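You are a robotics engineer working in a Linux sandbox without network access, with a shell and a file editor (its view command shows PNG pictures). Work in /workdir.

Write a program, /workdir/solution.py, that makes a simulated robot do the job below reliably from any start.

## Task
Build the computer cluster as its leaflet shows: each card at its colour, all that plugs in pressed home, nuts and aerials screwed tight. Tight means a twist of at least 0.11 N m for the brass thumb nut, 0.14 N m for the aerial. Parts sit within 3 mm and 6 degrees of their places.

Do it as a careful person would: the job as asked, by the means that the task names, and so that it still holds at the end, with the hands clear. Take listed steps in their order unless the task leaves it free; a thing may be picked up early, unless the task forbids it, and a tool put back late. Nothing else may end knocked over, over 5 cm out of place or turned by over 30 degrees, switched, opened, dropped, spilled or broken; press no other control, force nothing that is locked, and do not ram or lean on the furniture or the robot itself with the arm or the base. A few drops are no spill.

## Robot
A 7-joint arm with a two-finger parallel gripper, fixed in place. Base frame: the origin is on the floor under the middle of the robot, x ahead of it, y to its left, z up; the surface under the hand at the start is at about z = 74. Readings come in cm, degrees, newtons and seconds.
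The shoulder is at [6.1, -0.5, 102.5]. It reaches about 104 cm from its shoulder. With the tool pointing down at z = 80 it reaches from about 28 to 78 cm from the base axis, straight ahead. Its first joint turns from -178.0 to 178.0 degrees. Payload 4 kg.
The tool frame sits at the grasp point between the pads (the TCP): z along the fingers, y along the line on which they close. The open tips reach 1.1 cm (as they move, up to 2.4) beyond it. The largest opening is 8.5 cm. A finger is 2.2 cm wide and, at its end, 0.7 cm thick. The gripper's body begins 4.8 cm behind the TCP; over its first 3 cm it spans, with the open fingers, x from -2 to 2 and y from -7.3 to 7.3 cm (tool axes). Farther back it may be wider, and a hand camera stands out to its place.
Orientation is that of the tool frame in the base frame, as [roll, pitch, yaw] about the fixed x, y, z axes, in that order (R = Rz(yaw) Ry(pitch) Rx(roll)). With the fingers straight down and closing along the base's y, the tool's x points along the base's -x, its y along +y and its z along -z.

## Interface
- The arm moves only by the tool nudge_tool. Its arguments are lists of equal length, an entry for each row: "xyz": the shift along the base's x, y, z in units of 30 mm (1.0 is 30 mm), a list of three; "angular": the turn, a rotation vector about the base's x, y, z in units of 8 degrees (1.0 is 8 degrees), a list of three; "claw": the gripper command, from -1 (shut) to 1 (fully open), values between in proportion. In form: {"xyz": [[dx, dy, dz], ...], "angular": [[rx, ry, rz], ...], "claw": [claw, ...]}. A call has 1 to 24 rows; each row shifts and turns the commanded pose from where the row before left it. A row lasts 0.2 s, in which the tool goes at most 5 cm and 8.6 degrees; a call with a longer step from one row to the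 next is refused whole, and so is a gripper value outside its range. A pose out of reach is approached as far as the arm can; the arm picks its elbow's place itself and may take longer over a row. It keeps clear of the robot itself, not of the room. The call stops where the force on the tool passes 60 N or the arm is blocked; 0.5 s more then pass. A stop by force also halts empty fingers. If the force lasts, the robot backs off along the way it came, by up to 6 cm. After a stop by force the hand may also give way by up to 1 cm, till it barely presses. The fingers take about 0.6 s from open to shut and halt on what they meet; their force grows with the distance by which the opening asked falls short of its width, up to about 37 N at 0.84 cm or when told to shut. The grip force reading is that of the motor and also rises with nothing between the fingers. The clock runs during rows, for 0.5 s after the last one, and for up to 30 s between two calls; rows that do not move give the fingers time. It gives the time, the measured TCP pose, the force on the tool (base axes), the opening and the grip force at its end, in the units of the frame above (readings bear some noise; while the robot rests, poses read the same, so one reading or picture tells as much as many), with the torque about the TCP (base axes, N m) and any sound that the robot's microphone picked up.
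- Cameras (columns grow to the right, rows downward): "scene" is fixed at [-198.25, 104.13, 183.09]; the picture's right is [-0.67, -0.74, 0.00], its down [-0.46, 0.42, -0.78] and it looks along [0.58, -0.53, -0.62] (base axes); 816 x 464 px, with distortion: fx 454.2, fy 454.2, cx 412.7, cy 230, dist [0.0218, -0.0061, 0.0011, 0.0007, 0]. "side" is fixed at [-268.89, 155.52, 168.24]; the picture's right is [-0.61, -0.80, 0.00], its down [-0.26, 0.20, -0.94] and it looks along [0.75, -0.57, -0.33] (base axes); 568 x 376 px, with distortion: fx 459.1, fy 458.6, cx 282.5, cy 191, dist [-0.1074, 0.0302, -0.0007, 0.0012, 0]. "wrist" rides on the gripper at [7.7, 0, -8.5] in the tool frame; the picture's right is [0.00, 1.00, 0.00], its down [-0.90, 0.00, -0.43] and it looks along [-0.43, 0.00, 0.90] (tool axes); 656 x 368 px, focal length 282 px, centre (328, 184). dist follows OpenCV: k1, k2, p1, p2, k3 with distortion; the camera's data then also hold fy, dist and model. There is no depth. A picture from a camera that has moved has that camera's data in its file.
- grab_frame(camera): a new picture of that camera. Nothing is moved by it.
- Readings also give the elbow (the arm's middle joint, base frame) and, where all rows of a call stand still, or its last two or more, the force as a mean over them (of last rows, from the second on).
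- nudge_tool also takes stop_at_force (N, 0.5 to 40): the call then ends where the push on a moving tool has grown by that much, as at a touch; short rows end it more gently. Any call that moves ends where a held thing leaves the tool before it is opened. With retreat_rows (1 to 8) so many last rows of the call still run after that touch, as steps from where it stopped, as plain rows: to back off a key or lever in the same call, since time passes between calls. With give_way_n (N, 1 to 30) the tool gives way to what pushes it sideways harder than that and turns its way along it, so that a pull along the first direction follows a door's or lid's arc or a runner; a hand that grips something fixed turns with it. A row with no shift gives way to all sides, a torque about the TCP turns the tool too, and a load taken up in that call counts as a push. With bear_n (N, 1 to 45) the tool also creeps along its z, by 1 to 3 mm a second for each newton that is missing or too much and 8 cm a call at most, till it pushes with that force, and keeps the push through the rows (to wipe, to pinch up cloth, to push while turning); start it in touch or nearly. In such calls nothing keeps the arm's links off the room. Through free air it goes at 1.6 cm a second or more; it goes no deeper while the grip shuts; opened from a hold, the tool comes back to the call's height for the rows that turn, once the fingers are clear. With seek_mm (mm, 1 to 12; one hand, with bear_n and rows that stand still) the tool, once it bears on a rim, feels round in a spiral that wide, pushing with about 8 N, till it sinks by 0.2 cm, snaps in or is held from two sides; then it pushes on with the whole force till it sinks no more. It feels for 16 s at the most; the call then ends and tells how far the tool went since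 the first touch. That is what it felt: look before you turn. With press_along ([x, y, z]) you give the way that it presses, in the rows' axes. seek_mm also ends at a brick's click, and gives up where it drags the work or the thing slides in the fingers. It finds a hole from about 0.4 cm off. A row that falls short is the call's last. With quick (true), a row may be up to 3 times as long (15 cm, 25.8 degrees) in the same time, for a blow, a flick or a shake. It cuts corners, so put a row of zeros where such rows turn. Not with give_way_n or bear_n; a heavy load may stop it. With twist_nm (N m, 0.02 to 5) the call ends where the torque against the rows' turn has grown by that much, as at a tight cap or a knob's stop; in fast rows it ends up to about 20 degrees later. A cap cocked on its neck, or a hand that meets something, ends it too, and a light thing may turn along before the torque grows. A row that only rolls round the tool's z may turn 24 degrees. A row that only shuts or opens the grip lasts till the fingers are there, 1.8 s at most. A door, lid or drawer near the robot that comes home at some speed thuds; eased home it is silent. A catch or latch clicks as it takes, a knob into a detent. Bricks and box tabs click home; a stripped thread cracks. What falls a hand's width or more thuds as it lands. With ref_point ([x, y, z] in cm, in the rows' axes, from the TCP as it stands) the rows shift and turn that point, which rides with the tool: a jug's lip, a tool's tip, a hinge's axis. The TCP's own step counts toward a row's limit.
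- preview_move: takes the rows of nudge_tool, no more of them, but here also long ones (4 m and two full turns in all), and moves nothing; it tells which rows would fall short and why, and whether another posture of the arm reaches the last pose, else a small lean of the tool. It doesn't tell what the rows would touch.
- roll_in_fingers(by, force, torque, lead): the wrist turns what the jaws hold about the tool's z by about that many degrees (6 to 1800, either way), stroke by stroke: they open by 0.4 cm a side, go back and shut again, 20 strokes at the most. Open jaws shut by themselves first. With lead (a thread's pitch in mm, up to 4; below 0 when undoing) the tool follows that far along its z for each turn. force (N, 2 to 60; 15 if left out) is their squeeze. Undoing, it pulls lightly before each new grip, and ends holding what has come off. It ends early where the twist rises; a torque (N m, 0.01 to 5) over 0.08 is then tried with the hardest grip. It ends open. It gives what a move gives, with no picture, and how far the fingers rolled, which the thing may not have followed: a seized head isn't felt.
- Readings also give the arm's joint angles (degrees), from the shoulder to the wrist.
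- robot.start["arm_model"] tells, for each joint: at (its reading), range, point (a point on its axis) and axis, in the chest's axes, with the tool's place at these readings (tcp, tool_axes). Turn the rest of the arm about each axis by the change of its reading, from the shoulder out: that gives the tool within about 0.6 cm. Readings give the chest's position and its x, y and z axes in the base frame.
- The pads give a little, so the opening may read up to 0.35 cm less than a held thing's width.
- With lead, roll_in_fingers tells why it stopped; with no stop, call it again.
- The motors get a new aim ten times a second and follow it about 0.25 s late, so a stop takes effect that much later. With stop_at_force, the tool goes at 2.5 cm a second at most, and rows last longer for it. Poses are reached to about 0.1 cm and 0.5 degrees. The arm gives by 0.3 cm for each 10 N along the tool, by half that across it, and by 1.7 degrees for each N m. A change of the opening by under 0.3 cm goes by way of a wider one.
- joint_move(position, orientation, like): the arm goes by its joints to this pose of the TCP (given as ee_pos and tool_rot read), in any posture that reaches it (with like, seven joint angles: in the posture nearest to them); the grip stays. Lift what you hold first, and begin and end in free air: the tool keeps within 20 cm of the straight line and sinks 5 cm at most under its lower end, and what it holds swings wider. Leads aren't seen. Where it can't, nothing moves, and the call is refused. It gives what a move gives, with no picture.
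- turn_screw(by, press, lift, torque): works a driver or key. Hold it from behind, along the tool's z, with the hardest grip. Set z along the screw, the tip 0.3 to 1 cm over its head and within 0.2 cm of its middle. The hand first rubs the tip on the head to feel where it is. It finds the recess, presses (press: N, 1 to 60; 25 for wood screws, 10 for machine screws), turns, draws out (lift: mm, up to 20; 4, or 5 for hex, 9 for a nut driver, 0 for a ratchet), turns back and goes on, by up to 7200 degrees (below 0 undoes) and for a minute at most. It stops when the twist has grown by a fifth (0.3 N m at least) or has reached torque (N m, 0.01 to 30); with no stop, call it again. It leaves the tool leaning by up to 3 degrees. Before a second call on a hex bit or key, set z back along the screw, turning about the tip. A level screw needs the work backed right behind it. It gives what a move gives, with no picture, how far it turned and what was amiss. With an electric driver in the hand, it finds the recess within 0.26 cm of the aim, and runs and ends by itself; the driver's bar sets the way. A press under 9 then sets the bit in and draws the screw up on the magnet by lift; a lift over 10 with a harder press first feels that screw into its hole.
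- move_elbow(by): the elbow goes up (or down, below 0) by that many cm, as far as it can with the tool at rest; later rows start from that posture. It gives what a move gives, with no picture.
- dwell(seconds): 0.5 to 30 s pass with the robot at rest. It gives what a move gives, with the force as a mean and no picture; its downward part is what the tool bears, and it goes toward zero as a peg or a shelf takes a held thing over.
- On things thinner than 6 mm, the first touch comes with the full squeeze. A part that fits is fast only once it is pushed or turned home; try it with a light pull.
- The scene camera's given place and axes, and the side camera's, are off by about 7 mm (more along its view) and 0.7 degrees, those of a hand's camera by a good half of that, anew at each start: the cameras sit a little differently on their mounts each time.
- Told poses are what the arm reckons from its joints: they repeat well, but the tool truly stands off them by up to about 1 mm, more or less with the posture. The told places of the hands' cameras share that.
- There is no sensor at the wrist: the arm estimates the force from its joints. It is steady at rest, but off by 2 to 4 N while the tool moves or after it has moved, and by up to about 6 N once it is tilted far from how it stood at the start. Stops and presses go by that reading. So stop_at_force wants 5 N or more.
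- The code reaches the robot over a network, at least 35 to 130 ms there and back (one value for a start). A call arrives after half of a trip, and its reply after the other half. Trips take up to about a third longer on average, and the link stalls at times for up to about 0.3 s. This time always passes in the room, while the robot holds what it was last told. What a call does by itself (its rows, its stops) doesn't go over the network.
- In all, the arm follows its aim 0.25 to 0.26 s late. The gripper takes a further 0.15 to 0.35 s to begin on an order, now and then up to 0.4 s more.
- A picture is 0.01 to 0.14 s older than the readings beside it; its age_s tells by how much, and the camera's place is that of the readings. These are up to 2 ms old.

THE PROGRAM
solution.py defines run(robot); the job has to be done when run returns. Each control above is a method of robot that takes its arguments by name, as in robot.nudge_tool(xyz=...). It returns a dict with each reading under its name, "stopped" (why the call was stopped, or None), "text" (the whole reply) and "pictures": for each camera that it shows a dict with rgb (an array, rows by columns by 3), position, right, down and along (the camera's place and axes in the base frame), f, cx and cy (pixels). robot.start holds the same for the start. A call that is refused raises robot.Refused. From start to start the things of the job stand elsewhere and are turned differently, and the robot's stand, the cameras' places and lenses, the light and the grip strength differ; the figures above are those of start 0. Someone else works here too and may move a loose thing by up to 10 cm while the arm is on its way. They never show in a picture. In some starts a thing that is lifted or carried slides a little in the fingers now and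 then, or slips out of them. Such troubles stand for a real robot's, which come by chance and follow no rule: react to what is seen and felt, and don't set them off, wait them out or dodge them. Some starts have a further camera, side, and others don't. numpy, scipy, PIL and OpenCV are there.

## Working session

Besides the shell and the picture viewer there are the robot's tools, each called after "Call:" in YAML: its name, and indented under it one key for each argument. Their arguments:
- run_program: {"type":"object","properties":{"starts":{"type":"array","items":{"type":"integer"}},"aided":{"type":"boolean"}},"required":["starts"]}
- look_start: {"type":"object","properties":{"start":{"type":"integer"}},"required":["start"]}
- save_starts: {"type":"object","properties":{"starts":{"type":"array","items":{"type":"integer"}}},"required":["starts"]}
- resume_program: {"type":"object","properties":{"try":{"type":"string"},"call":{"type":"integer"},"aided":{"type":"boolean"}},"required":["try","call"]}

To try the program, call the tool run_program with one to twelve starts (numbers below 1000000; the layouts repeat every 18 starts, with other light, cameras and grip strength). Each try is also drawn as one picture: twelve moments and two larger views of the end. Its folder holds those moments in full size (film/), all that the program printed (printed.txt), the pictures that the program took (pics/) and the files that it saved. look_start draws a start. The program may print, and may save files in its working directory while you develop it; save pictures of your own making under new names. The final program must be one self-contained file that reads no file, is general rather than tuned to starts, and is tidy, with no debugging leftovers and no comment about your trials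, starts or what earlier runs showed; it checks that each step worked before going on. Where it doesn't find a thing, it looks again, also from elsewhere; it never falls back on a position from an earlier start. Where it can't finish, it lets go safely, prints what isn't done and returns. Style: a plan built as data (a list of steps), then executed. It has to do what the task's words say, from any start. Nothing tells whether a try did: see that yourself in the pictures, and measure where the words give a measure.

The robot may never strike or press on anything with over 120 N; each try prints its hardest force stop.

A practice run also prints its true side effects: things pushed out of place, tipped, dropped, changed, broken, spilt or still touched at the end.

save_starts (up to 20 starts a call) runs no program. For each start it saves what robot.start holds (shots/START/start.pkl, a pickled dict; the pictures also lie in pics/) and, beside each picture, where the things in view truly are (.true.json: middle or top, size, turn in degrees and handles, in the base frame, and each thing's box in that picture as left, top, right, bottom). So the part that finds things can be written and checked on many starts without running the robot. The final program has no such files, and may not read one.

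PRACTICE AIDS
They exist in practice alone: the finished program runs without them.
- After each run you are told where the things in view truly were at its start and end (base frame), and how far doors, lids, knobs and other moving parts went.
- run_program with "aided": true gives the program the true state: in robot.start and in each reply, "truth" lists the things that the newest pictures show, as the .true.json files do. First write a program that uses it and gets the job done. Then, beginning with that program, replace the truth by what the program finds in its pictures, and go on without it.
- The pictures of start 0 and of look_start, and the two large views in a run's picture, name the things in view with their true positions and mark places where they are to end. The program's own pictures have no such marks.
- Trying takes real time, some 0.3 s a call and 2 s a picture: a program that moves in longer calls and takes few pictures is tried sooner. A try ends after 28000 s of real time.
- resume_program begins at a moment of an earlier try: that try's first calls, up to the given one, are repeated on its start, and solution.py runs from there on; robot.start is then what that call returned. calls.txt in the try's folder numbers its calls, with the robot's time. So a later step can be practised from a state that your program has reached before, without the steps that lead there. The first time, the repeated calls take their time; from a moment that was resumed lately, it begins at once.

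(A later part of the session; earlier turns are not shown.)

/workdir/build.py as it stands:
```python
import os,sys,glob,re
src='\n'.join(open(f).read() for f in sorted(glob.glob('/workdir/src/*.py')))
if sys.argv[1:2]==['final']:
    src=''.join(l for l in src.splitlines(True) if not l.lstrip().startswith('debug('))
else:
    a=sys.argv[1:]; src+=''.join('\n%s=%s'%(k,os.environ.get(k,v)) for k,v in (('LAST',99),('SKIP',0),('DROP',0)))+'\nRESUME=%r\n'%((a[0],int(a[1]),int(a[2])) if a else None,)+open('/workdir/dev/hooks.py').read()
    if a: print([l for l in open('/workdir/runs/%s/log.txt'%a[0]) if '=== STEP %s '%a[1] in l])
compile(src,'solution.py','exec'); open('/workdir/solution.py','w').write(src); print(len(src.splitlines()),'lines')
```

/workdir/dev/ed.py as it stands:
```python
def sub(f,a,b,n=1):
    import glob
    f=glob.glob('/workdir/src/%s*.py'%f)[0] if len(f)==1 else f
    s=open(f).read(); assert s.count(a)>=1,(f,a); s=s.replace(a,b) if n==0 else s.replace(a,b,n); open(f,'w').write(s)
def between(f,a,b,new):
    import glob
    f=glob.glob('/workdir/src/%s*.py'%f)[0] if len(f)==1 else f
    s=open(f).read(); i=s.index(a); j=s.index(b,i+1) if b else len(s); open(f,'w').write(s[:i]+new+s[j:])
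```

```bash
cd /workdir && cat dev/e1.py
```

```text
from ed import *
# vision
sub('c','''    def pixels(self, local):''','''    @cached_property
    def ridges(self):
        """From 0 to 1, how clearly each pixel lies on a sharp edge that runs across the picture."""
        slope = norm(np.gradient(cv2.blur(np.log(self.smooth + 15), (5, 1)), axis=0), axis=2)
        sharp = np.maximum(slope - cv2.blur(slope, (1, 7)), 0)
        return sharp / (cv2.dilate(sharp, np.ones((5, 1))) + 0.03)

    def pixels(self, local):''')
open('../src/c_vision.py','a').write('''

class Imprint:
    """How a part looked in the fingers when they shut, to tell later how it has slid between the pads."""
    SLIDES = np.array(list(itertools.product(np.arange(-10, 31) * 0.04, np.arange(-36, 37) * 0.3, (0, 1, 2))))

    def __init__(self, view, shape, place, tool, others):
        self.place, self.slide = place, np.zeros(3)
        corners = view.project(apply(tool @ place, shape.corners)).reshape(-1, 2)
        (left, top), (right, bottom) = np.int32(corners.min(0) - 4), np.int32(corners.max(0) + 4)
        pixels = np.mgrid[left:right:max((right - left) // 12, 2), top:bottom].reshape(2, -1).T
        pixels = pixels[view.inside(pixels)]
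        tracer, depth = Tracer(view, [(shape, tool @ place)] + others), np.full(len(pixels), np.nan)
        for down in (3, -3, 0):
            casts = [tracer.cast(pixels + (aside, down)) for aside in (0, -3, 3)]
            own = np.all([(solid >= 0) & (solid < len(shape.solids)) for _, solid, _ in casts], axis=0)
            depth[own] = casts[0][0][own]
        hidden = Tracer(view, others)
        keep = np.all([hidden.cast(pixels + (0, down))[0] > depth for down in (-4, 4)], axis=0)
        self.points = apply(inverse(tool) @ view.camera, view.rays(pixels[keep]) * depth[keep, None])
        self.ridges = view.ridges[pixels[keep, 1], pixels[keep, 0]]

    def find(self, view, tool):
        """The part's pose in the tool's frame, as a later view shows it."""
        down, angle, pivot = self.SLIDES.T
        moves = np.tile(pose(), (len(down), 1, 1))
        moves[:, :3, :3] = Rotation.from_rotvec(np.outer(angle, EY), degrees=True).as_matrix()
        moves[:, :3, 3] = np.outer(down + pivot, EZ) - pivot[:, None] * moves[:, :3, 2]
        points, scores = np.c_[self.points, np.ones(len(self.points))], []
        for chunk in np.array_split(inverse(view.camera) @ tool @ moves, 30):
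            pixels = view.pixels(points @ chunk[:, :3].swapaxes(1, 2)).astype(np.float32)
            scores.extend(cv2.remap(view.ridges, pixels, None, cv2.INTER_LINEAR) @ (self.ridges - 0.25))
        scores = np.array(scores) / (self.ridges @ np.maximum(self.ridges - 0.25, 0) + 1)
        change = norm((self.SLIDES - self.slide) / (0.5, 5, np.inf), axis=1)
        best = np.argmax(scores - 0.15 * (change > 0.2) - 0.04 * change)
        debug("imprint", self.SLIDES[best], scores[best], scores[change <= 0.2].max(), scores[change > 0.2].max())
        self.slide = self.SLIDES[best]
        return moves[best] @ self.place
''')
# models
sub('b','''def rack(name, plate, foot, wall_top, pockets, symmetry=2):
    """A plate with pockets, given as (kind, x, width, depth); one without a width is a peg."""''','''def rack(name, plate, foot, wall_top, pockets, symmetry=2, lean=0):
    """A plate with pockets, given as (kind, x, width, depth); one without a width is a peg."""''')
sub('b','''    return Kind(name, Shape(solids), symmetry, pockets=tuple((p[0], pose((p[1], 0, foot))) for p in pockets))''','''    places = tuple((kind, pose((x, 0, foot)) @ turn(EY, lean)) for kind, x, _, _ in pockets)
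    return Kind(name, Shape(solids), symmetry, pockets=places)''')
sub('b','(-5.4, -1.8, 1.8, 5.4))], 1),','(-5.4, -1.8, 1.8, 5.4))], 1, lean=2.6),')
# arm
sub('e','''        self.aperture = WIDEST
        self.note''','''        self.aperture = WIDEST
        self.latched = False    # a plug was heard to snap home, and not to pop out again
        self.note''')
sub('e','''        self.reply = reply
''','''        heard = str(reply.get("heard"))
        self.latched = (self.latched or "snap" in heard) and "pop" not in heard
        self.reply = reply
''')
sub('e','''        if not 27 < norm(wrist) < self.upper_arm + self.forearm - 1.7:''','''        if not 27 < norm(wrist) < self.upper_arm + self.forearm - 1.7 or abs(bearing_of(wrist)) > 112:''')
# scene
between('f','IN_FINGERS = ','ANYHOW','IN_FINGERS = (0.001, 0.03, 0.001, 1, 0.01, 0.3)\n')
sub('f','''    quality: float = 0.0        # its resemblance when it was last seen from nearby
''','''    quality: float = 0.0        # its resemblance when it was last seen from nearby
    imprint: Imprint = None     # of its latest grip
''')
between('f','''    def follow_in_fingers''','''    def fill_racks''','''    def follow_in_fingers(self, part, view):
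        """Brings a held part's pose up to date: it may have slid between the pads, or hang askew."""
        shape, others, tool = part.kind.shape, self.bodies(part), part.holder.at
        slid, pads, found = tool @ part.imprint.find(view, tool), tool @ pose(1.7 * EZ), []
        for skew in (0, -2, 2) if part.kind in CARDS.values() else (0,):
            at = fit(shape, pads @ turn(EX, skew) @ inverse(pads) @ slid, [view], others, IN_FINGERS, pivot=pads)
            found.append((resemblance(shape, at, [view], others)[0] - 0.01 * abs(skew), at))
        score, at = max(found, key=lambda entry: entry[0])
        debug("held", part, score, at if score > 1.5 * SEEN else slid)
        part.put(at if score > 1.5 * SEEN else slid, part.holder)

''')
sub('c',', any_colour=False','')
sub('c','0.6 * (glaring | any_colour)','0.6 * glaring')
sub('f','''        return [(score, at) for score, at in found if norm(at[:2, 3] - centre[:2]) < span]''','''        return [(score, at) for score, at in found
                if norm(at[:2, 3] - centre[:2]) < span and clearance(thing.kind.shape, at, others) > -0.3]''')
sub('f','''        (score, points), at = max(((resemblance(shape, at, views, others), at) for at in fits),
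                                  key=lambda entry: entry[0])
        return (score, at) if points > 12 else None''','''        near, far = ((*resemblance(shape, at, views, others), at) for at in fits)
        score, points, at = far if far[0] > 1.1 * near[0] else near
        return (score, at) if points > 12 else None''')
sub('f','''        room = np.minimum(room, KDTree(known[:, :2]).query(spots)[0])
''','''        outline = ConvexHull(known[:, :2]).equations
        within = -(spots @ outline[:, :2].T + outline[:, 2]).max(1)
        room = np.min([room, KDTree(known[:, :2]).query(spots)[0], within + 1], axis=0)
''')
sub('f','on the bare table, with room','on the bare table among the other things, with room')
# grips
sub('g','''@dataclass
class Grip:''','''@dataclass(eq=False)
class Grip:''')
sub('g','''@dataclass
class Site:''','''@dataclass(eq=False)
class Site:''')
sub('g','(1.2, 0.85, 0.6, 0.3, 0)):','(1.2, 0.85, 0.5, 0.25, 0, -0.25, -0.5)):')
sub('g','if area > 0.9:','if area > 0.4:')
sub('g','''        self.twins = np.array(kind.twins())
''','''        self.twins = np.array(kind.twins())
        self.stance = lru_cache(maxsize=None)(self.stance)
''')
between('g','''        pointing = np.array''','''        chosen = None''','''        tools = np.array([grip.tool @ pose(EZ * finger_tip(grip.width)) for grip in grips])
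        floors = np.array([grip.cost for grip in grips])
        for site in sites:
            x, y, z, height = np.einsum("tk,gkj->jgt", (site.at @ self.twins)[:, 2], tools)
            costs = site.lean_cost(np.degrees(np.arccos(np.clip(-z, -1, 1))), y)
            floors += np.where(height - 1.1 * abs(x) > TABLE, costs, np.inf).min(1)
''')
between('g','''    def lean_cost''','''class GripPlanner''','''    def lean_cost(self, lean, skew):
        """The cost of a hand's lean (degrees), with the line on which its fingers close rising by the skew."""
        cost = np.minimum((lean / self.easy_lean) ** 2, 2 + lean / 20) + (skew / 0.2) ** 2
        return np.where((lean < 62) & (abs(skew) < 0.6), cost, np.inf)


''')
sub('g','''            cost = site.lean_cost(lean_of(tool)) + (tool[2, 1] / 0.2) ** 2
            if (cost < np.inf and abs(tool[2, 1]) < 0.6 and self.arm.reaches(tool)
                    and self.arm.spans(raised(tool, site.entry + 2.5))):''','''            cost = site.lean_cost(lean_of(tool), tool[2, 1])
            if cost < np.inf and self.arm.reaches(tool) and self.arm.spans(raised(tool, site.entry + 2.5)):''')
# scout
between('h','''        for shift in (30, -30, None):''','''        close = [''','''        for shift in (12, 24, None):
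            if scene.find_chassis(views, self.arm.shoulder):
                break
            if shift is None:
                raise Setback("the chassis was not found")
            views += self.survey(shift)
''')
sub('h',', found[0][0])\n',')\n')
sub('f','''    def read_labels''','''    def find_chassis(self, views, centre):
        """Tells whether the views show the chassis, once the camera is calibrated on it."""
        for _, at in self.sightings(self.chassis, views, centre, 90)[:3]:
            self.chassis.put(at)
            self.calibrate(views)
            if resemblance(CHASSIS.shape, self.chassis.at, views, [])[0] > 1.2 * SEEN:
                return True
            self.lens.offset, self.chassis.missing = pose(), True
        return False

    def read_labels''')
sub('h','''        options = []
        for bearing,''','''        options, middle = [], self.scene.chassis.middle
        bounds = max(42, norm((target - middle)[:2]) + 5)
        for bearing,''')
sub('h','''            if arm.reaches(tool) and self.above(tool, CRUISE)[2, 3] < tool[2, 3] + 1 and self.is_free(tool, 2):''','''            outliers = apply(tool, [(0, 0, 0), NOMINAL_MOUNT[:3, 3], -EZ * arm.hand_length]) - middle
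            if (arm.reaches(tool) and norm(outliers[:, :2], axis=1).max() < bounds
                    and self.above(tool, CRUISE)[2, 3] < tool[2, 3] + 1 and self.is_free(tool, 2)):''')
sub('h','''            views.append(self.look(tool))
            sights.append(sight)''','''            sights.append(sight)
            with contextlib.suppress(Setback):
                views.append(self.look(tool))''')
sub('h','''            if seen := scene.refit(thing, views, slack):
''','''            seen = scene.refit(thing, views, slack)
            gap = seen and clearance(thing.kind.shape, seen[1], scene.bodies(thing))
            if seen and gap > -0.35 and (slack is ON_TABLE or gap < 0.4):
''')
# builder
between('i','''        tool = part.at @ stance.grip.tool
        if part.holder:''','''        arm.set_opening(stance.opening)
        arm.creep(withdrawn(tool, 4)''','''        tool = part.at @ stance.grip.tool
''')
sub('i','''        arm.glide(upright, raised(upright, 3), stride=0.8)''','''        part.imprint = Imprint(self.scout.look(), part.kind.shape, between, arm.at, scene.bodies(part))
        debug("imprinted", part)
        arm.glide(upright, raised(upright, 3), stride=0.8)''')
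sub('i','Site(levelled(part.at) if part.holder else part.at)','Site(part.at)')
sub('i','part.put(part.at @ inverse(start.at) @ chosen[1].at, part.holder)','part.put(chosen[1].at, part.holder)')
between('a','def levelled','def bearing_of','')
sub('i','''            yield from (site for site in lying if any(planner.best(site, onward) for onward in [goal, *upright]))''','''            yield from (site for site in lying if planner.best(start, site)
                        and any(planner.best(site, onward) for onward in [goal, *upright]))''')
between('i','''        if not plug_force:
            arm.touch''','''    def confirm''','''        self.feel_in(part, site, plug_force, search)
        self.let_go(stance.opening)
        part.put(site.at @ twin, site.holder)

    def feel_in(self, part, site, plug_force, search):
        """Lowers the held part till it bears, feels round for the opening if need be, and presses a plug in."""
        arm = self.arm

        def entered():
            offset = (part.at - site.at)[:3, 3]
            debug("seek", part, offset, arm.reply)
            return offset[2] < 0.55 * site.entry and norm(offset[:2]) < 0.45

        arm.touch(raised(arm.at, (site.at - part.at)[2, 3] - 0.25))
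        if not site.holder:
            return
        if not entered():
            arm.nudge(bear_n=plug_force or TOUCH, seek_mm=search, press_along=[0, 0, -1])
        if entered() and plug_force and not arm.latched:
            arm.nudge(np.zeros((8, 6)), bear_n=plug_force, press_along=[0, 0, -1])
        if not entered() and not (plug_force and arm.latched):
            arm.glide(raised(arm.at, 1.5), stride=1)
            raise Setback("it did not go in")

''')
sub('i','''feels it in and lets go; tells whether it snapped home."""''','''feels it in and lets go."""')
sub('i','''        if abs(excess) > 0.3:
            part.put(raised(part.at, excess))
            raise Setback("it does not sit at its height")''','''        if not (arm.latched if step.plug_force else abs(excess) < 0.3):
            part.put(raised(part.at, excess))
            raise Setback("it is not home")''')
sub('i','and feels by its height that it is home','and checks by its snap or its height that it is home')
sub('i','seat, snapped = self.seat(step), False','seat = self.seat(step)')
sub('i','snapped = self.put_in(part, site, step','self.put_in(part, site, step')
sub('i','elif not snapped:','elif not self.arm.latched:')
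sub('i','''        for failures in range(ATTEMPTS):''','''        self.arm.latched = False
        for failures in range(ATTEMPTS):''')
# hooks
h='/workdir/dev/hooks.py'
sub(h,"if k not in('kind','holder')","if k not in('kind','holder','imprint')")
sub(h,"    elif tag=='before':","""    elif tag=='imprinted':
        log(tag,a[0].kind.name)
        if FAKE and id(a[0]) not in DEV:
            DEV[id(a[0])]=1; arm=DEV['b'].arm; rng=DEV.setdefault('rng',np.random.default_rng(int(arm.at[0,3]*100))); w=arm.opening; at0=arm.at
            z,ang=rng.uniform(.2,.3 if a[0].kind in(BAR,NUT) else .6),rng.uniform(-6,6); P=pose(EZ*rng.uniform(0,2)); S=P@pose(EZ*z)@turn(EY,ang)@inverse(P)
            arm.set_opening(w+.6); arm.creep(at0@inverse(S)); arm.set_opening(0); S=inverse(arm.at)@at0
            log('FAKE',a[0].kind.name,z,ang,step_between(a[0].place,S@a[0].place)[:3]); pickle.dump(S,open('fake%d.pkl'%(DEV['pics']-1),'wb'))
            arm.glide(raised(arm.at,3),stride=.8); g=arm.glide
            def once(*a,**k): del arm.glide
            arm.glide=once
    elif tag=='before':""")
sub(h,"        r=a[2]; log(","        r=a[2]\n        if DEV.get('last') is r: return\n        DEV['last']=r; log(")
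sub(h,"and 'bear_n' not in kw and n!='roll_in_fingers'","and 'bear_n' not in kw and n!='roll_in_fingers' and (d.get('heard') or kw.get('stop_at_force')!=TOUCH)")
sub(h,"d.get('heard'),d['stopped'],d['ee_pos']","d.get('heard'),(d['stopped'] or '')[:60],d['ee_pos']")
sub('/workdir/build.py',"('DROP',0))","('DROP',0),('FAKE',0))")
```

```bash
cd /workdir && rm -rf /tmp/src_v3 && cp -r src /tmp/src_v3 && cp dev/hooks.py /tmp/hooks_v3.py && cp build.py /tmp/build_v3.py && python - <<'E'
p='dev/e1.py'
s=open(p).read()
s=s.replace('''feels it in and lets go."""')''','''feels it in and lets go."""\'\'\')''')
open(p,'w').write(s)
E
sed -n 207p dev/e1.py; cat dev/ed.py; cd dev && python e1.py && echo OK
```

```text
sub('i','''feels it in and lets go; tells whether it snapped home."""''','''feels it in and lets go."""''')
def sub(f,a,b,n=1):
    import glob
    f=glob.glob('/workdir/src/%s*.py'%f)[0] if len(f)==1 else f
    s=open(f).read(); assert s.count(a)>=1,(f,a); s=s.replace(a,b) if n==0 else s.replace(a,b,n); open(f,'w').write(s)
def between(f,a,b,new):
    import glob
    f=glob.glob('/workdir/src/%s*.py'%f)[0] if len(f)==1 else f
    s=open(f).read(); i=s.index(a); j=s.index(b,i+1) if b else len(s); open(f,'w').write(s[:i]+new+s[j:])
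OK
```

```bash
cd /workdir && cat src/a_geometry.py src/b_models.py
```

```text
"""Builds the computer cluster as its leaflet shows.

The wrist camera is matched against solid models of the parts to find them, on the table
and in the fingers. The plan (PLAN) lists the leaflet's steps; each is carried out, checked
by force and by sight, and tried again where it did not work. Lengths are in cm.
"""
import contextlib
import itertools
import statistics
from dataclasses import dataclass, field
from functools import cached_property, lru_cache

import cv2
import numpy as np
from scipy.linalg import block_diag
from scipy.spatial import ConvexHull, KDTree
from scipy.spatial.transform import Rotation

# ---------------------------------------------------------------- poses and solids

EX, EY, EZ = np.eye(3)
norm = np.linalg.norm


def pose(at=(0, 0, 0), axes=None):
    result = np.eye(4)
    result[:3, 3] = at
    if axes is not None:
        result[:3, :3] = axes
    return result


def turn(axis, degrees):
    return pose(axes=cv2.Rodrigues(axis * np.radians(degrees))[0])


def inverse(frame):
    return pose(-frame[:3, 3] @ frame[:3, :3], frame[:3, :3].T)


def apply(frame, points):
    return np.asarray(points) @ frame[:3, :3].T + frame[:3, 3]


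def moved(frame, step):
    """The frame shifted by step[:3] and turned about its origin by step[3:] (radians)."""
    return pose(frame[:3, 3] + step[:3], cv2.Rodrigues(np.array(step[3:], float))[0] @ frame[:3, :3])


def step_between(start, end):
    """The step for which moved(start, step) is end."""
    rotation = Rotation.from_matrix(end[:3, :3] @ start[:3, :3].T)
    return np.r_[end[:3, 3] - start[:3, 3], rotation.as_rotvec()]


def apart(first, second):
    """Distance and angle (degrees) between two poses."""
    step = step_between(first, second)
    return norm(step[:3]), np.degrees(norm(step[3:]))


def raised(frame, height):
    return pose(EZ * height) @ frame


def unit(vectors):
    return vectors / (norm(vectors, axis=-1, keepdims=True) + 1e-12)


def aligned(frame, axis, target, pivot):
    """The frame turned about the pivot by the least that takes the axis to the target."""
    rotation = Rotation.align_vectors(target, axis)[0].as_matrix()
    return pose(pivot, rotation) @ pose(-pivot) @ frame


def bearing_of(vector):
    return np.degrees(np.arctan2(vector[1], vector[0]))


class Solid:
    """A convex body between two counter-clockwise rings of corners."""

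    def __init__(self, lower, upper, paint, rounded=False):
        count = len(lower)
        self.paint, self.rounded = paint, rounded
        self.corners = np.vstack([lower, upper]).astype(float)
        ring = np.arange(count)
        onward = (ring + 1) % count
        triples = self.corners[np.vstack([np.c_[ring, onward, ring + count],
                                          [2, 1, 0], [count, count + 1, count + 2]])]
        normals = unit(np.cross(triples[:, 1] - triples[:, 0], triples[:, 2] - triples[:, 0]))
        self.planes = np.c_[normals, -(normals * triples[:, 0]).sum(1)]
        self.edges = self.corners[np.vstack([np.c_[ring, onward], np.c_[ring, onward] + count,
                                             np.c_[onward, onward + count]])]
        self.edge_normals = normals[np.vstack([np.c_[ring, np.full(count, count)],
                                               np.c_[ring, np.full(count, count + 1)],
                                               np.c_[ring, onward]])]
        self.outline_only = np.r_[np.zeros(2 * count, bool), np.full(count, rounded)]

    def placed(self, at):
        return Solid(*np.split(apply(at, self.corners), 2), self.paint, self.rounded)


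def box(width, depth, bottom, top, paint, x=0.0, y=0.0):
    ring = np.array([[-1, -1], [1, -1], [1, 1], [-1, 1]]) * [width / 2, depth / 2] + [x, y]
    return Solid(np.c_[ring, [bottom] * 4], np.c_[ring, [top] * 4], paint)


def rod(diameter, bottom, top, paint, x=0.0, y=0.0, sides=12, top_diameter=None):
    """A prism or cone; with more than six sides it stands for a round one."""
    angles = np.arange(sides) * 2 * np.pi / sides
    ring = np.c_[np.cos(angles), np.sin(angles)] / 2
    upper = ring * (top_diameter or diameter) + [x, y]
    return Solid(np.c_[ring * diameter + [x, y], [bottom] * sides], np.c_[upper, [top] * sides],
                 paint, rounded=sides > 6)


def slab(width, section, paint):
    """A convex section in the y-z plane, drawn out along x."""
    ring = np.array(section)[ConvexHull(section).vertices]
    return Solid(*(np.c_[[side * width / 2] * len(ring), ring] for side in (-1, 1)), paint)


def pocket(width, depth, wall, bottom, top, paint, x=0.0, y=0.0):
    """Four walls round an opening of the given width and depth."""
    return [solid for side in (-1, 1) for solid in (
        box(wall, depth + 2 * wall, bottom, top, paint, x + side * (width + wall) / 2, y),
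        box(width, wall, bottom, top, paint, x, y + side * (depth + wall) / 2))]


class Shape:
    """Several solids as one rigid body, in arrays."""
    FACES = 14

    def __init__(self, solids):
        self.solids = solids
        self.planes = np.array([np.resize(s.planes, (self.FACES, 4)) for s in solids])
        self.corners = np.array([np.resize(s.corners, (2 * self.FACES, 3)) for s in solids])
        self.edges = np.vstack([s.edges for s in solids])
        self.edge_normals = np.vstack([s.edge_normals for s in solids])
        self.outline_only = np.concatenate([s.outline_only for s in solids])
        self.edge_solid = np.repeat(np.arange(len(solids)), [len(s.edges) for s in solids])
        self.paints = np.array([s.paint for s in solids], float)
        self.low, self.high = self.corners.min((0, 1)), self.corners.max((0, 1))
        self.middle = (self.low + self.high) / 2
        self.radius = norm(self.high - self.middle)

    @cached_property
    def dots(self):
        """Points all along the edges."""
        return np.vstack([np.linspace(start, end, min(int(norm(end - start) * 3) + 1, 60), False)
                          for start, end in self.edges])

    def distance(self, points, limit):
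        """How near the points come (below 0 if inside), or the limit if they stay farther off."""
        points = points[((points > self.low - limit) & (points < self.high + limit)).all(1)]
        point, solid = np.nonzero(((points[:, None] > self.corners.min(1) - limit)
                                   & (points[:, None] < self.corners.max(1) + limit)).all(2))
        planes = self.planes[solid]
        outside = np.einsum("nfk,nk->nf", planes[..., :3], points[point]) + planes[..., 3]
        return outside.max(1).min(initial=limit)


def clearance(shape, at, bodies, limit=1.0):
    """The gap between a shape and bodies, which are (shape, pose) pairs, up to the limit."""
    for other, other_at in bodies:
        relative = inverse(other_at) @ at
        if norm(apply(relative, shape.middle) - other.middle) < shape.radius + other.radius + limit:
            limit = other.distance(apply(relative, shape.dots), limit)
            limit = shape.distance(apply(inverse(relative), other.dots), limit)
    return limit

# ---------------------------------------------------------------- what the things look like

# A paint is a colour as seen from above, and how surely it shows as that.
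# The hand's paint only hides what is behind it.
MAT, WOOD, HAND = (120, 140, 145, 0.6), (206, 176, 128, 0.6), (0, 0, 0, -1)
CREAM, WHITE, PAPER = (212, 206, 186, 1), (244, 246, 234, 1), (260, 257, 243, 0.3)
BOARD, BLACK, GRAPHITE = (66, 66, 65, 1), (37, 34, 30, 1), (80, 81, 79, 1)
SILVER, STEEL, FINS = (215, 215, 210, 0.5), (195, 198, 194, 0.3), (140, 136, 140, 0.2)
BRASS, ORANGE, TIN = (204, 165, 62, 0.7), (250, 150, 80, 1), (175, 165, 142, 0.6)
TEAL, PURPLE, LABEL = (72, 180, 170, 1), (130, 96, 178, 1), (165, 155, 130, 0.3)
CARD_PAINTS = {"red": (235, 92, 78, 1), "yellow": (244, 210, 112, 1),
               "green": (90, 175, 116, 1), "blue": (90, 135, 219, 1)}

TABLE = 74.0
BOARD_TOP = 1.06
CARD_HEIGHT = 8.35
SLOTS = (-4.8, -1.6, 1.6, 4.8)
LABEL_Y, RAIL_Y, RAIL_TOP = -4.3, 3.23, 6.2
POSTS = [(-7.8, -1.4), (7.8, -1.4)]
JACKS = [(-13.26, 7.4), (13.26, 7.4)]
ROUND = 0


@dataclass(eq=False)
class Kind:
    """A sort of thing. Its first solid is the one to grip; its origin is under its foot."""
    name: str
    shape: Shape
    symmetry: int = 2       # how often it is the same in a turn about z, or ROUND
    jaws: tuple = ()        # its axes along which the fingers may close, the best first
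    alike: tuple = ()       # other directions that may point down, with the thing as good as upright
    pockets: tuple = ()     # of a rack: (kind, place) pairs
    marks: tuple = ()       # (point, paint, weight) by which to spot it, if not by its shape

    def twins(self, step=15):
        """The turns about z that leave the thing as it is."""
        return [turn(EZ, angle) for angle in range(0, 360, 360 // self.symmetry if self.symmetry else step)]

    @property
    def stands(self):
        """Whether its foot is wide enough to leave it upright on the table."""
        corners = self.shape.corners.reshape(-1, 3)
        return np.ptp(corners[corners[:, 2] < 0.01, :2], axis=0).min() > 0.13 * self.shape.high[2]

    @cached_property
    def rests(self):
        """The poses in which it can rest on level ground, upright first."""
        if not self.jaws:
            return [pose()]
        planes = ConvexHull(self.shape.corners.reshape(-1, 3)).equations
        weight = self.shape.middle * 0.7 + self.shape.solids[0].corners.mean(0) * 0.3
        downs, rests = [-EZ, *self.alike], [pose()]
        for down, offset in zip(planes[:, :3], planes[:, 3]):
            foot = weight - down * (weight @ down + offset)
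            known = max((apply(twin, downs) @ down).max() for twin in self.twins())
            if (planes[:, :3] @ foot + planes[:, 3]).max() < 1e-6 and known < 0.98:
                tip = Rotation.align_vectors(-EZ, down)[0].as_matrix()
                downs.append(down)
                rests.append(pose(-tip @ foot, tip))
        return rests


def card_shape(paint):
    return Shape([box(1.6, 5.6, 6.95, CARD_HEIGHT, paint), box(0.16, 6.4, 0.75, 6.95, paint),
                  box(0.16, 4.0, 0, 0.75, BRASS, y=0.65), box(0.8, 2.6, 2.7, 5.3, FINS, x=0.48),
                  box(0.42, 1.03, 8, CARD_HEIGHT + 0.002, BLACK, y=1.4)])


def chassis_shape():
    solids = [box(29.55, 17.55, 0, BOARD_TOP, BOARD), box(30.3, 18.3, 0.78, 0.89, SILVER)]
    for x in SLOTS:
        solids.append(box(2.22, 0.92, 1, BOARD_TOP + 0.01, LABEL, x, LABEL_Y))
        solids += [box(0.94, 0.75, BOARD_TOP, RAIL_TOP, CREAM, x, y) for y in (-RAIL_Y, RAIL_Y)]
    for place in POSTS:
        solids += [rod(1.1, BOARD_TOP, 9.6, BRASS, *place, sides=6), rod(0.48, 9.6, 11, SILVER, *place)]
    for place in JACKS:
        solids += [rod(1.32, BOARD_TOP, 3, BRASS, *place, sides=6), rod(0.54, 3, 4, SILVER, *place)]
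    for width, depth, top, x, y in ((2, 6, 2.6, -10.2, 0), (0.8, 6, 2.6, -13.4, 0),
                                    (0.8, 5.4, 3.2, 10.4, 0), (0.8, 5.4, 3.2, 13.4, 0),
                                    (2.6, 0.6, 1.9, -5.2, -6.9), (1.4, 0.8, 1.9, 5.2, -6.9)):
        solids += pocket(width + 0.03, depth + 0.03, 0.34, BOARD_TOP, top, CREAM, x, y)
    return Shape(solids)


def rack(name, plate, foot, wall_top, pockets, symmetry=2, lean=0):
    """A plate with pockets, given as (kind, x, width, depth); one without a width is a peg."""
    solids = [plate]
    for _, x, width, depth in pockets:
        solids += (pocket(width, depth, 0.3, 0.35, wall_top, CREAM, x) if width
                   else [rod(depth, 0.35, wall_top, CREAM, x)])
    places = tuple((kind, pose((x, 0, foot)) @ turn(EY, lean)) for kind, x, _, _ in pockets)
    return Kind(name, Shape(solids), symmetry, pockets=places)


POWER = Kind("power module", Shape([box(5, 2.54, 0.72, 2.6, PURPLE), box(4.64, 2.42, 2.6, 3.35, FINS),
                                    box(2.6, 0.6, 0, 0.75, BLACK)]), jaws=(1, 0))
RADIO = Kind("radio module", Shape([box(3.75, 2.37, 0.77, 2.55, TEAL), box(2.45, 1.53, 2.5, 2.56, TIN),
                                    box(1.4, 0.8, 0, 0.77, BLACK)]), jaws=(1, 0))
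FILTER = Kind("dust filter", Shape([box(0.8, 6, 0, 7, ORANGE)]
                                   + [box(0.81, 1.45, 0.6, 5.5, BLACK, y=y) for y in (-1.75, 0, 1.75)]),
              jaws=(0, 1))
FAN = Kind("fan", Shape([box(2, 5.88, 0, 5.92, GRAPHITE)]), jaws=(0, 1), alike=(EY, EZ))
DRIVE = Kind("drive", Shape([box(0.8, 5.4, 0, 7.8, STEEL)]), jaws=(0, 1))
CARDS = {colour: Kind(f"{colour} card", card_shape(paint), 1, (0, 1))
         for colour, paint in CARD_PAINTS.items()}
BAR = Kind("locking bar", Shape([box(17.37, 1.49, 0, 0.78, SILVER)]
                                + [rod(0.56, -0.002, 0.782, GRAPHITE, x) for x, _ in POSTS]),
           jaws=(1,), alike=(EZ,))
NUT = Kind("thumb nut", Shape([rod(2.2, 0.3, 1.27, BRASS), rod(1.2, 0, 0.3, BRASS),
                               rod(0.58, -0.002, 1.272, BLACK)]), ROUND, (0,))
STICK = Kind("boot stick", Shape([box(0.77, 1.53, 0.72, 3.37, WHITE), box(0.28, 0.84, 0, 0.75, STEEL)]),
             jaws=(0, 1))
AERIAL = Kind("aerial", Shape([rod(1.22, 2.5, 8.9, BLACK, top_diameter=0.75), rod(1.26, 0, 2.5, BLACK)]),
              ROUND, (0,))
CHASSIS = Kind("chassis", chassis_shape(), 1)
RECLINED = turn(EX, -30)
LEAFLET = Kind("leaflet", Shape([box(42, 0.2, 0.3, 31, PAPER).placed(RECLINED),
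                                 box(11.2, 0.22, 1.4, 8.2, BOARD, x=12.5).placed(RECLINED)]), 1,
               marks=(*((apply(RECLINED, (x, 0, 1.2)), PAPER, 0.14) for x in range(-18, 6, 4)),
                      *(((x, -1, 0), PAPER, -0.06) for x in range(-18, 19, 4)),
                      *((apply(RECLINED, (side * x, 0, z)), PAPER, weight)
                        for x, weight in ((20, 0.06), (22, -0.06)) for side in (-1, 1) for z in (1.2, 3, 7)),
                      *((apply(RECLINED, (x, 0, z)), PAPER, -0.05) for x in (8, 12, 17) for z in (3, 7))))
GROUND = Shape([box(400, 400, TABLE - 20, TABLE, MAT)])
RACKS = [
    rack("card rack", box(15.6, 8.4, 0, 0.35, CREAM), 0.41, 1.7,
         [(CARDS[colour], x, 0.22, 6.5)
          for colour, x in zip(("yellow", "blue", "red", "green"), (-5.4, -1.8, 1.8, 5.4))], 1, lean=2.6),
    rack("drive rack", box(15.6, 7.6, 0, 0.35, CREAM), 0.4, 1.7,
         [(DRIVE, -5.2, 0.9, 5.5), (DRIVE, -1.2, 0.9, 5.5), (FILTER, 2.8, 0.9, 6.1)], 1),
    rack("stick rack", box(15, 3, 0, 0.35, CREAM), 0.5, 1.25,
         [(STICK, x, 0.3, 0.86) for x in (-5.1, -1.7, 1.7, 5.1)]),
    rack("aerial rack", box(8, 3, 0, 0.35, CREAM), 0.4, 1.3, [(AERIAL, x, 0, 0.45) for x in (-2, 2)]),
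    rack("module rack", box(16, 4.4, 0, 0.35, CREAM), 0.45, 1.2,
         [(POWER, -4.2, 2.7, 0.7), (RADIO, 4, 1.5, 0.9)], 1),
]


def finger_tip(opening):
    """How far the finger tips reach beyond the TCP."""
    return np.sqrt(5.749 ** 2 - (opening / 2 - 0.55) ** 2) - 3.3


@lru_cache(maxsize=None)
def hand_shape(opening, whole=True):
    """The fingers with their links, and if whole also the palm, the wrist and the camera."""
    y, z, wide = opening / 2, finger_tip(opening), 6.4 + 0.11 * opening
    sections = [
        (2.2, [(y, z), (y + 0.7, z), (y + 0.7, z - 3.75), (y, z - 3.75)]),
        (1.6, [(y + 0.6, z - 0.1), (y + 1.2, z - 0.8), (y + 1.55, z - 3.4), (y + 0.6, z - 3.75)]),
        (1.6, [(y + 0.3, z - 3.8), (y + 1.5, z - 3.4), (y + 3.2, z - 4.5), (y + 0.3, z - 5.5)]),
        (3.3, [(y + 0.2, z - 4.4), (y + 0.9, z - 3.9), (y + 1.6, z - 4.3), (2.6, -8.5), (0.6, -8.5)]),
        (2.7, [(y + 1.4, z - 5), (y + 2.9, z - 4.4), (wide, -6.8), (wide, -9.5), (2, -9.5)])]
    solids = [slab(width, np.multiply(section, (side, 1)), HAND)
              for width, section in sections for side in (-1, 1)]
    if whole:
        solids += [box(4, 6, -7.8, -4.8, HAND), box(7.6, 9, -12, -7.8, HAND),
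                   box(6.2, 9.6, -12.5, -7.2, HAND, x=6.6), rod(10, -35, -12, HAND)]
    return Shape(solids)
```

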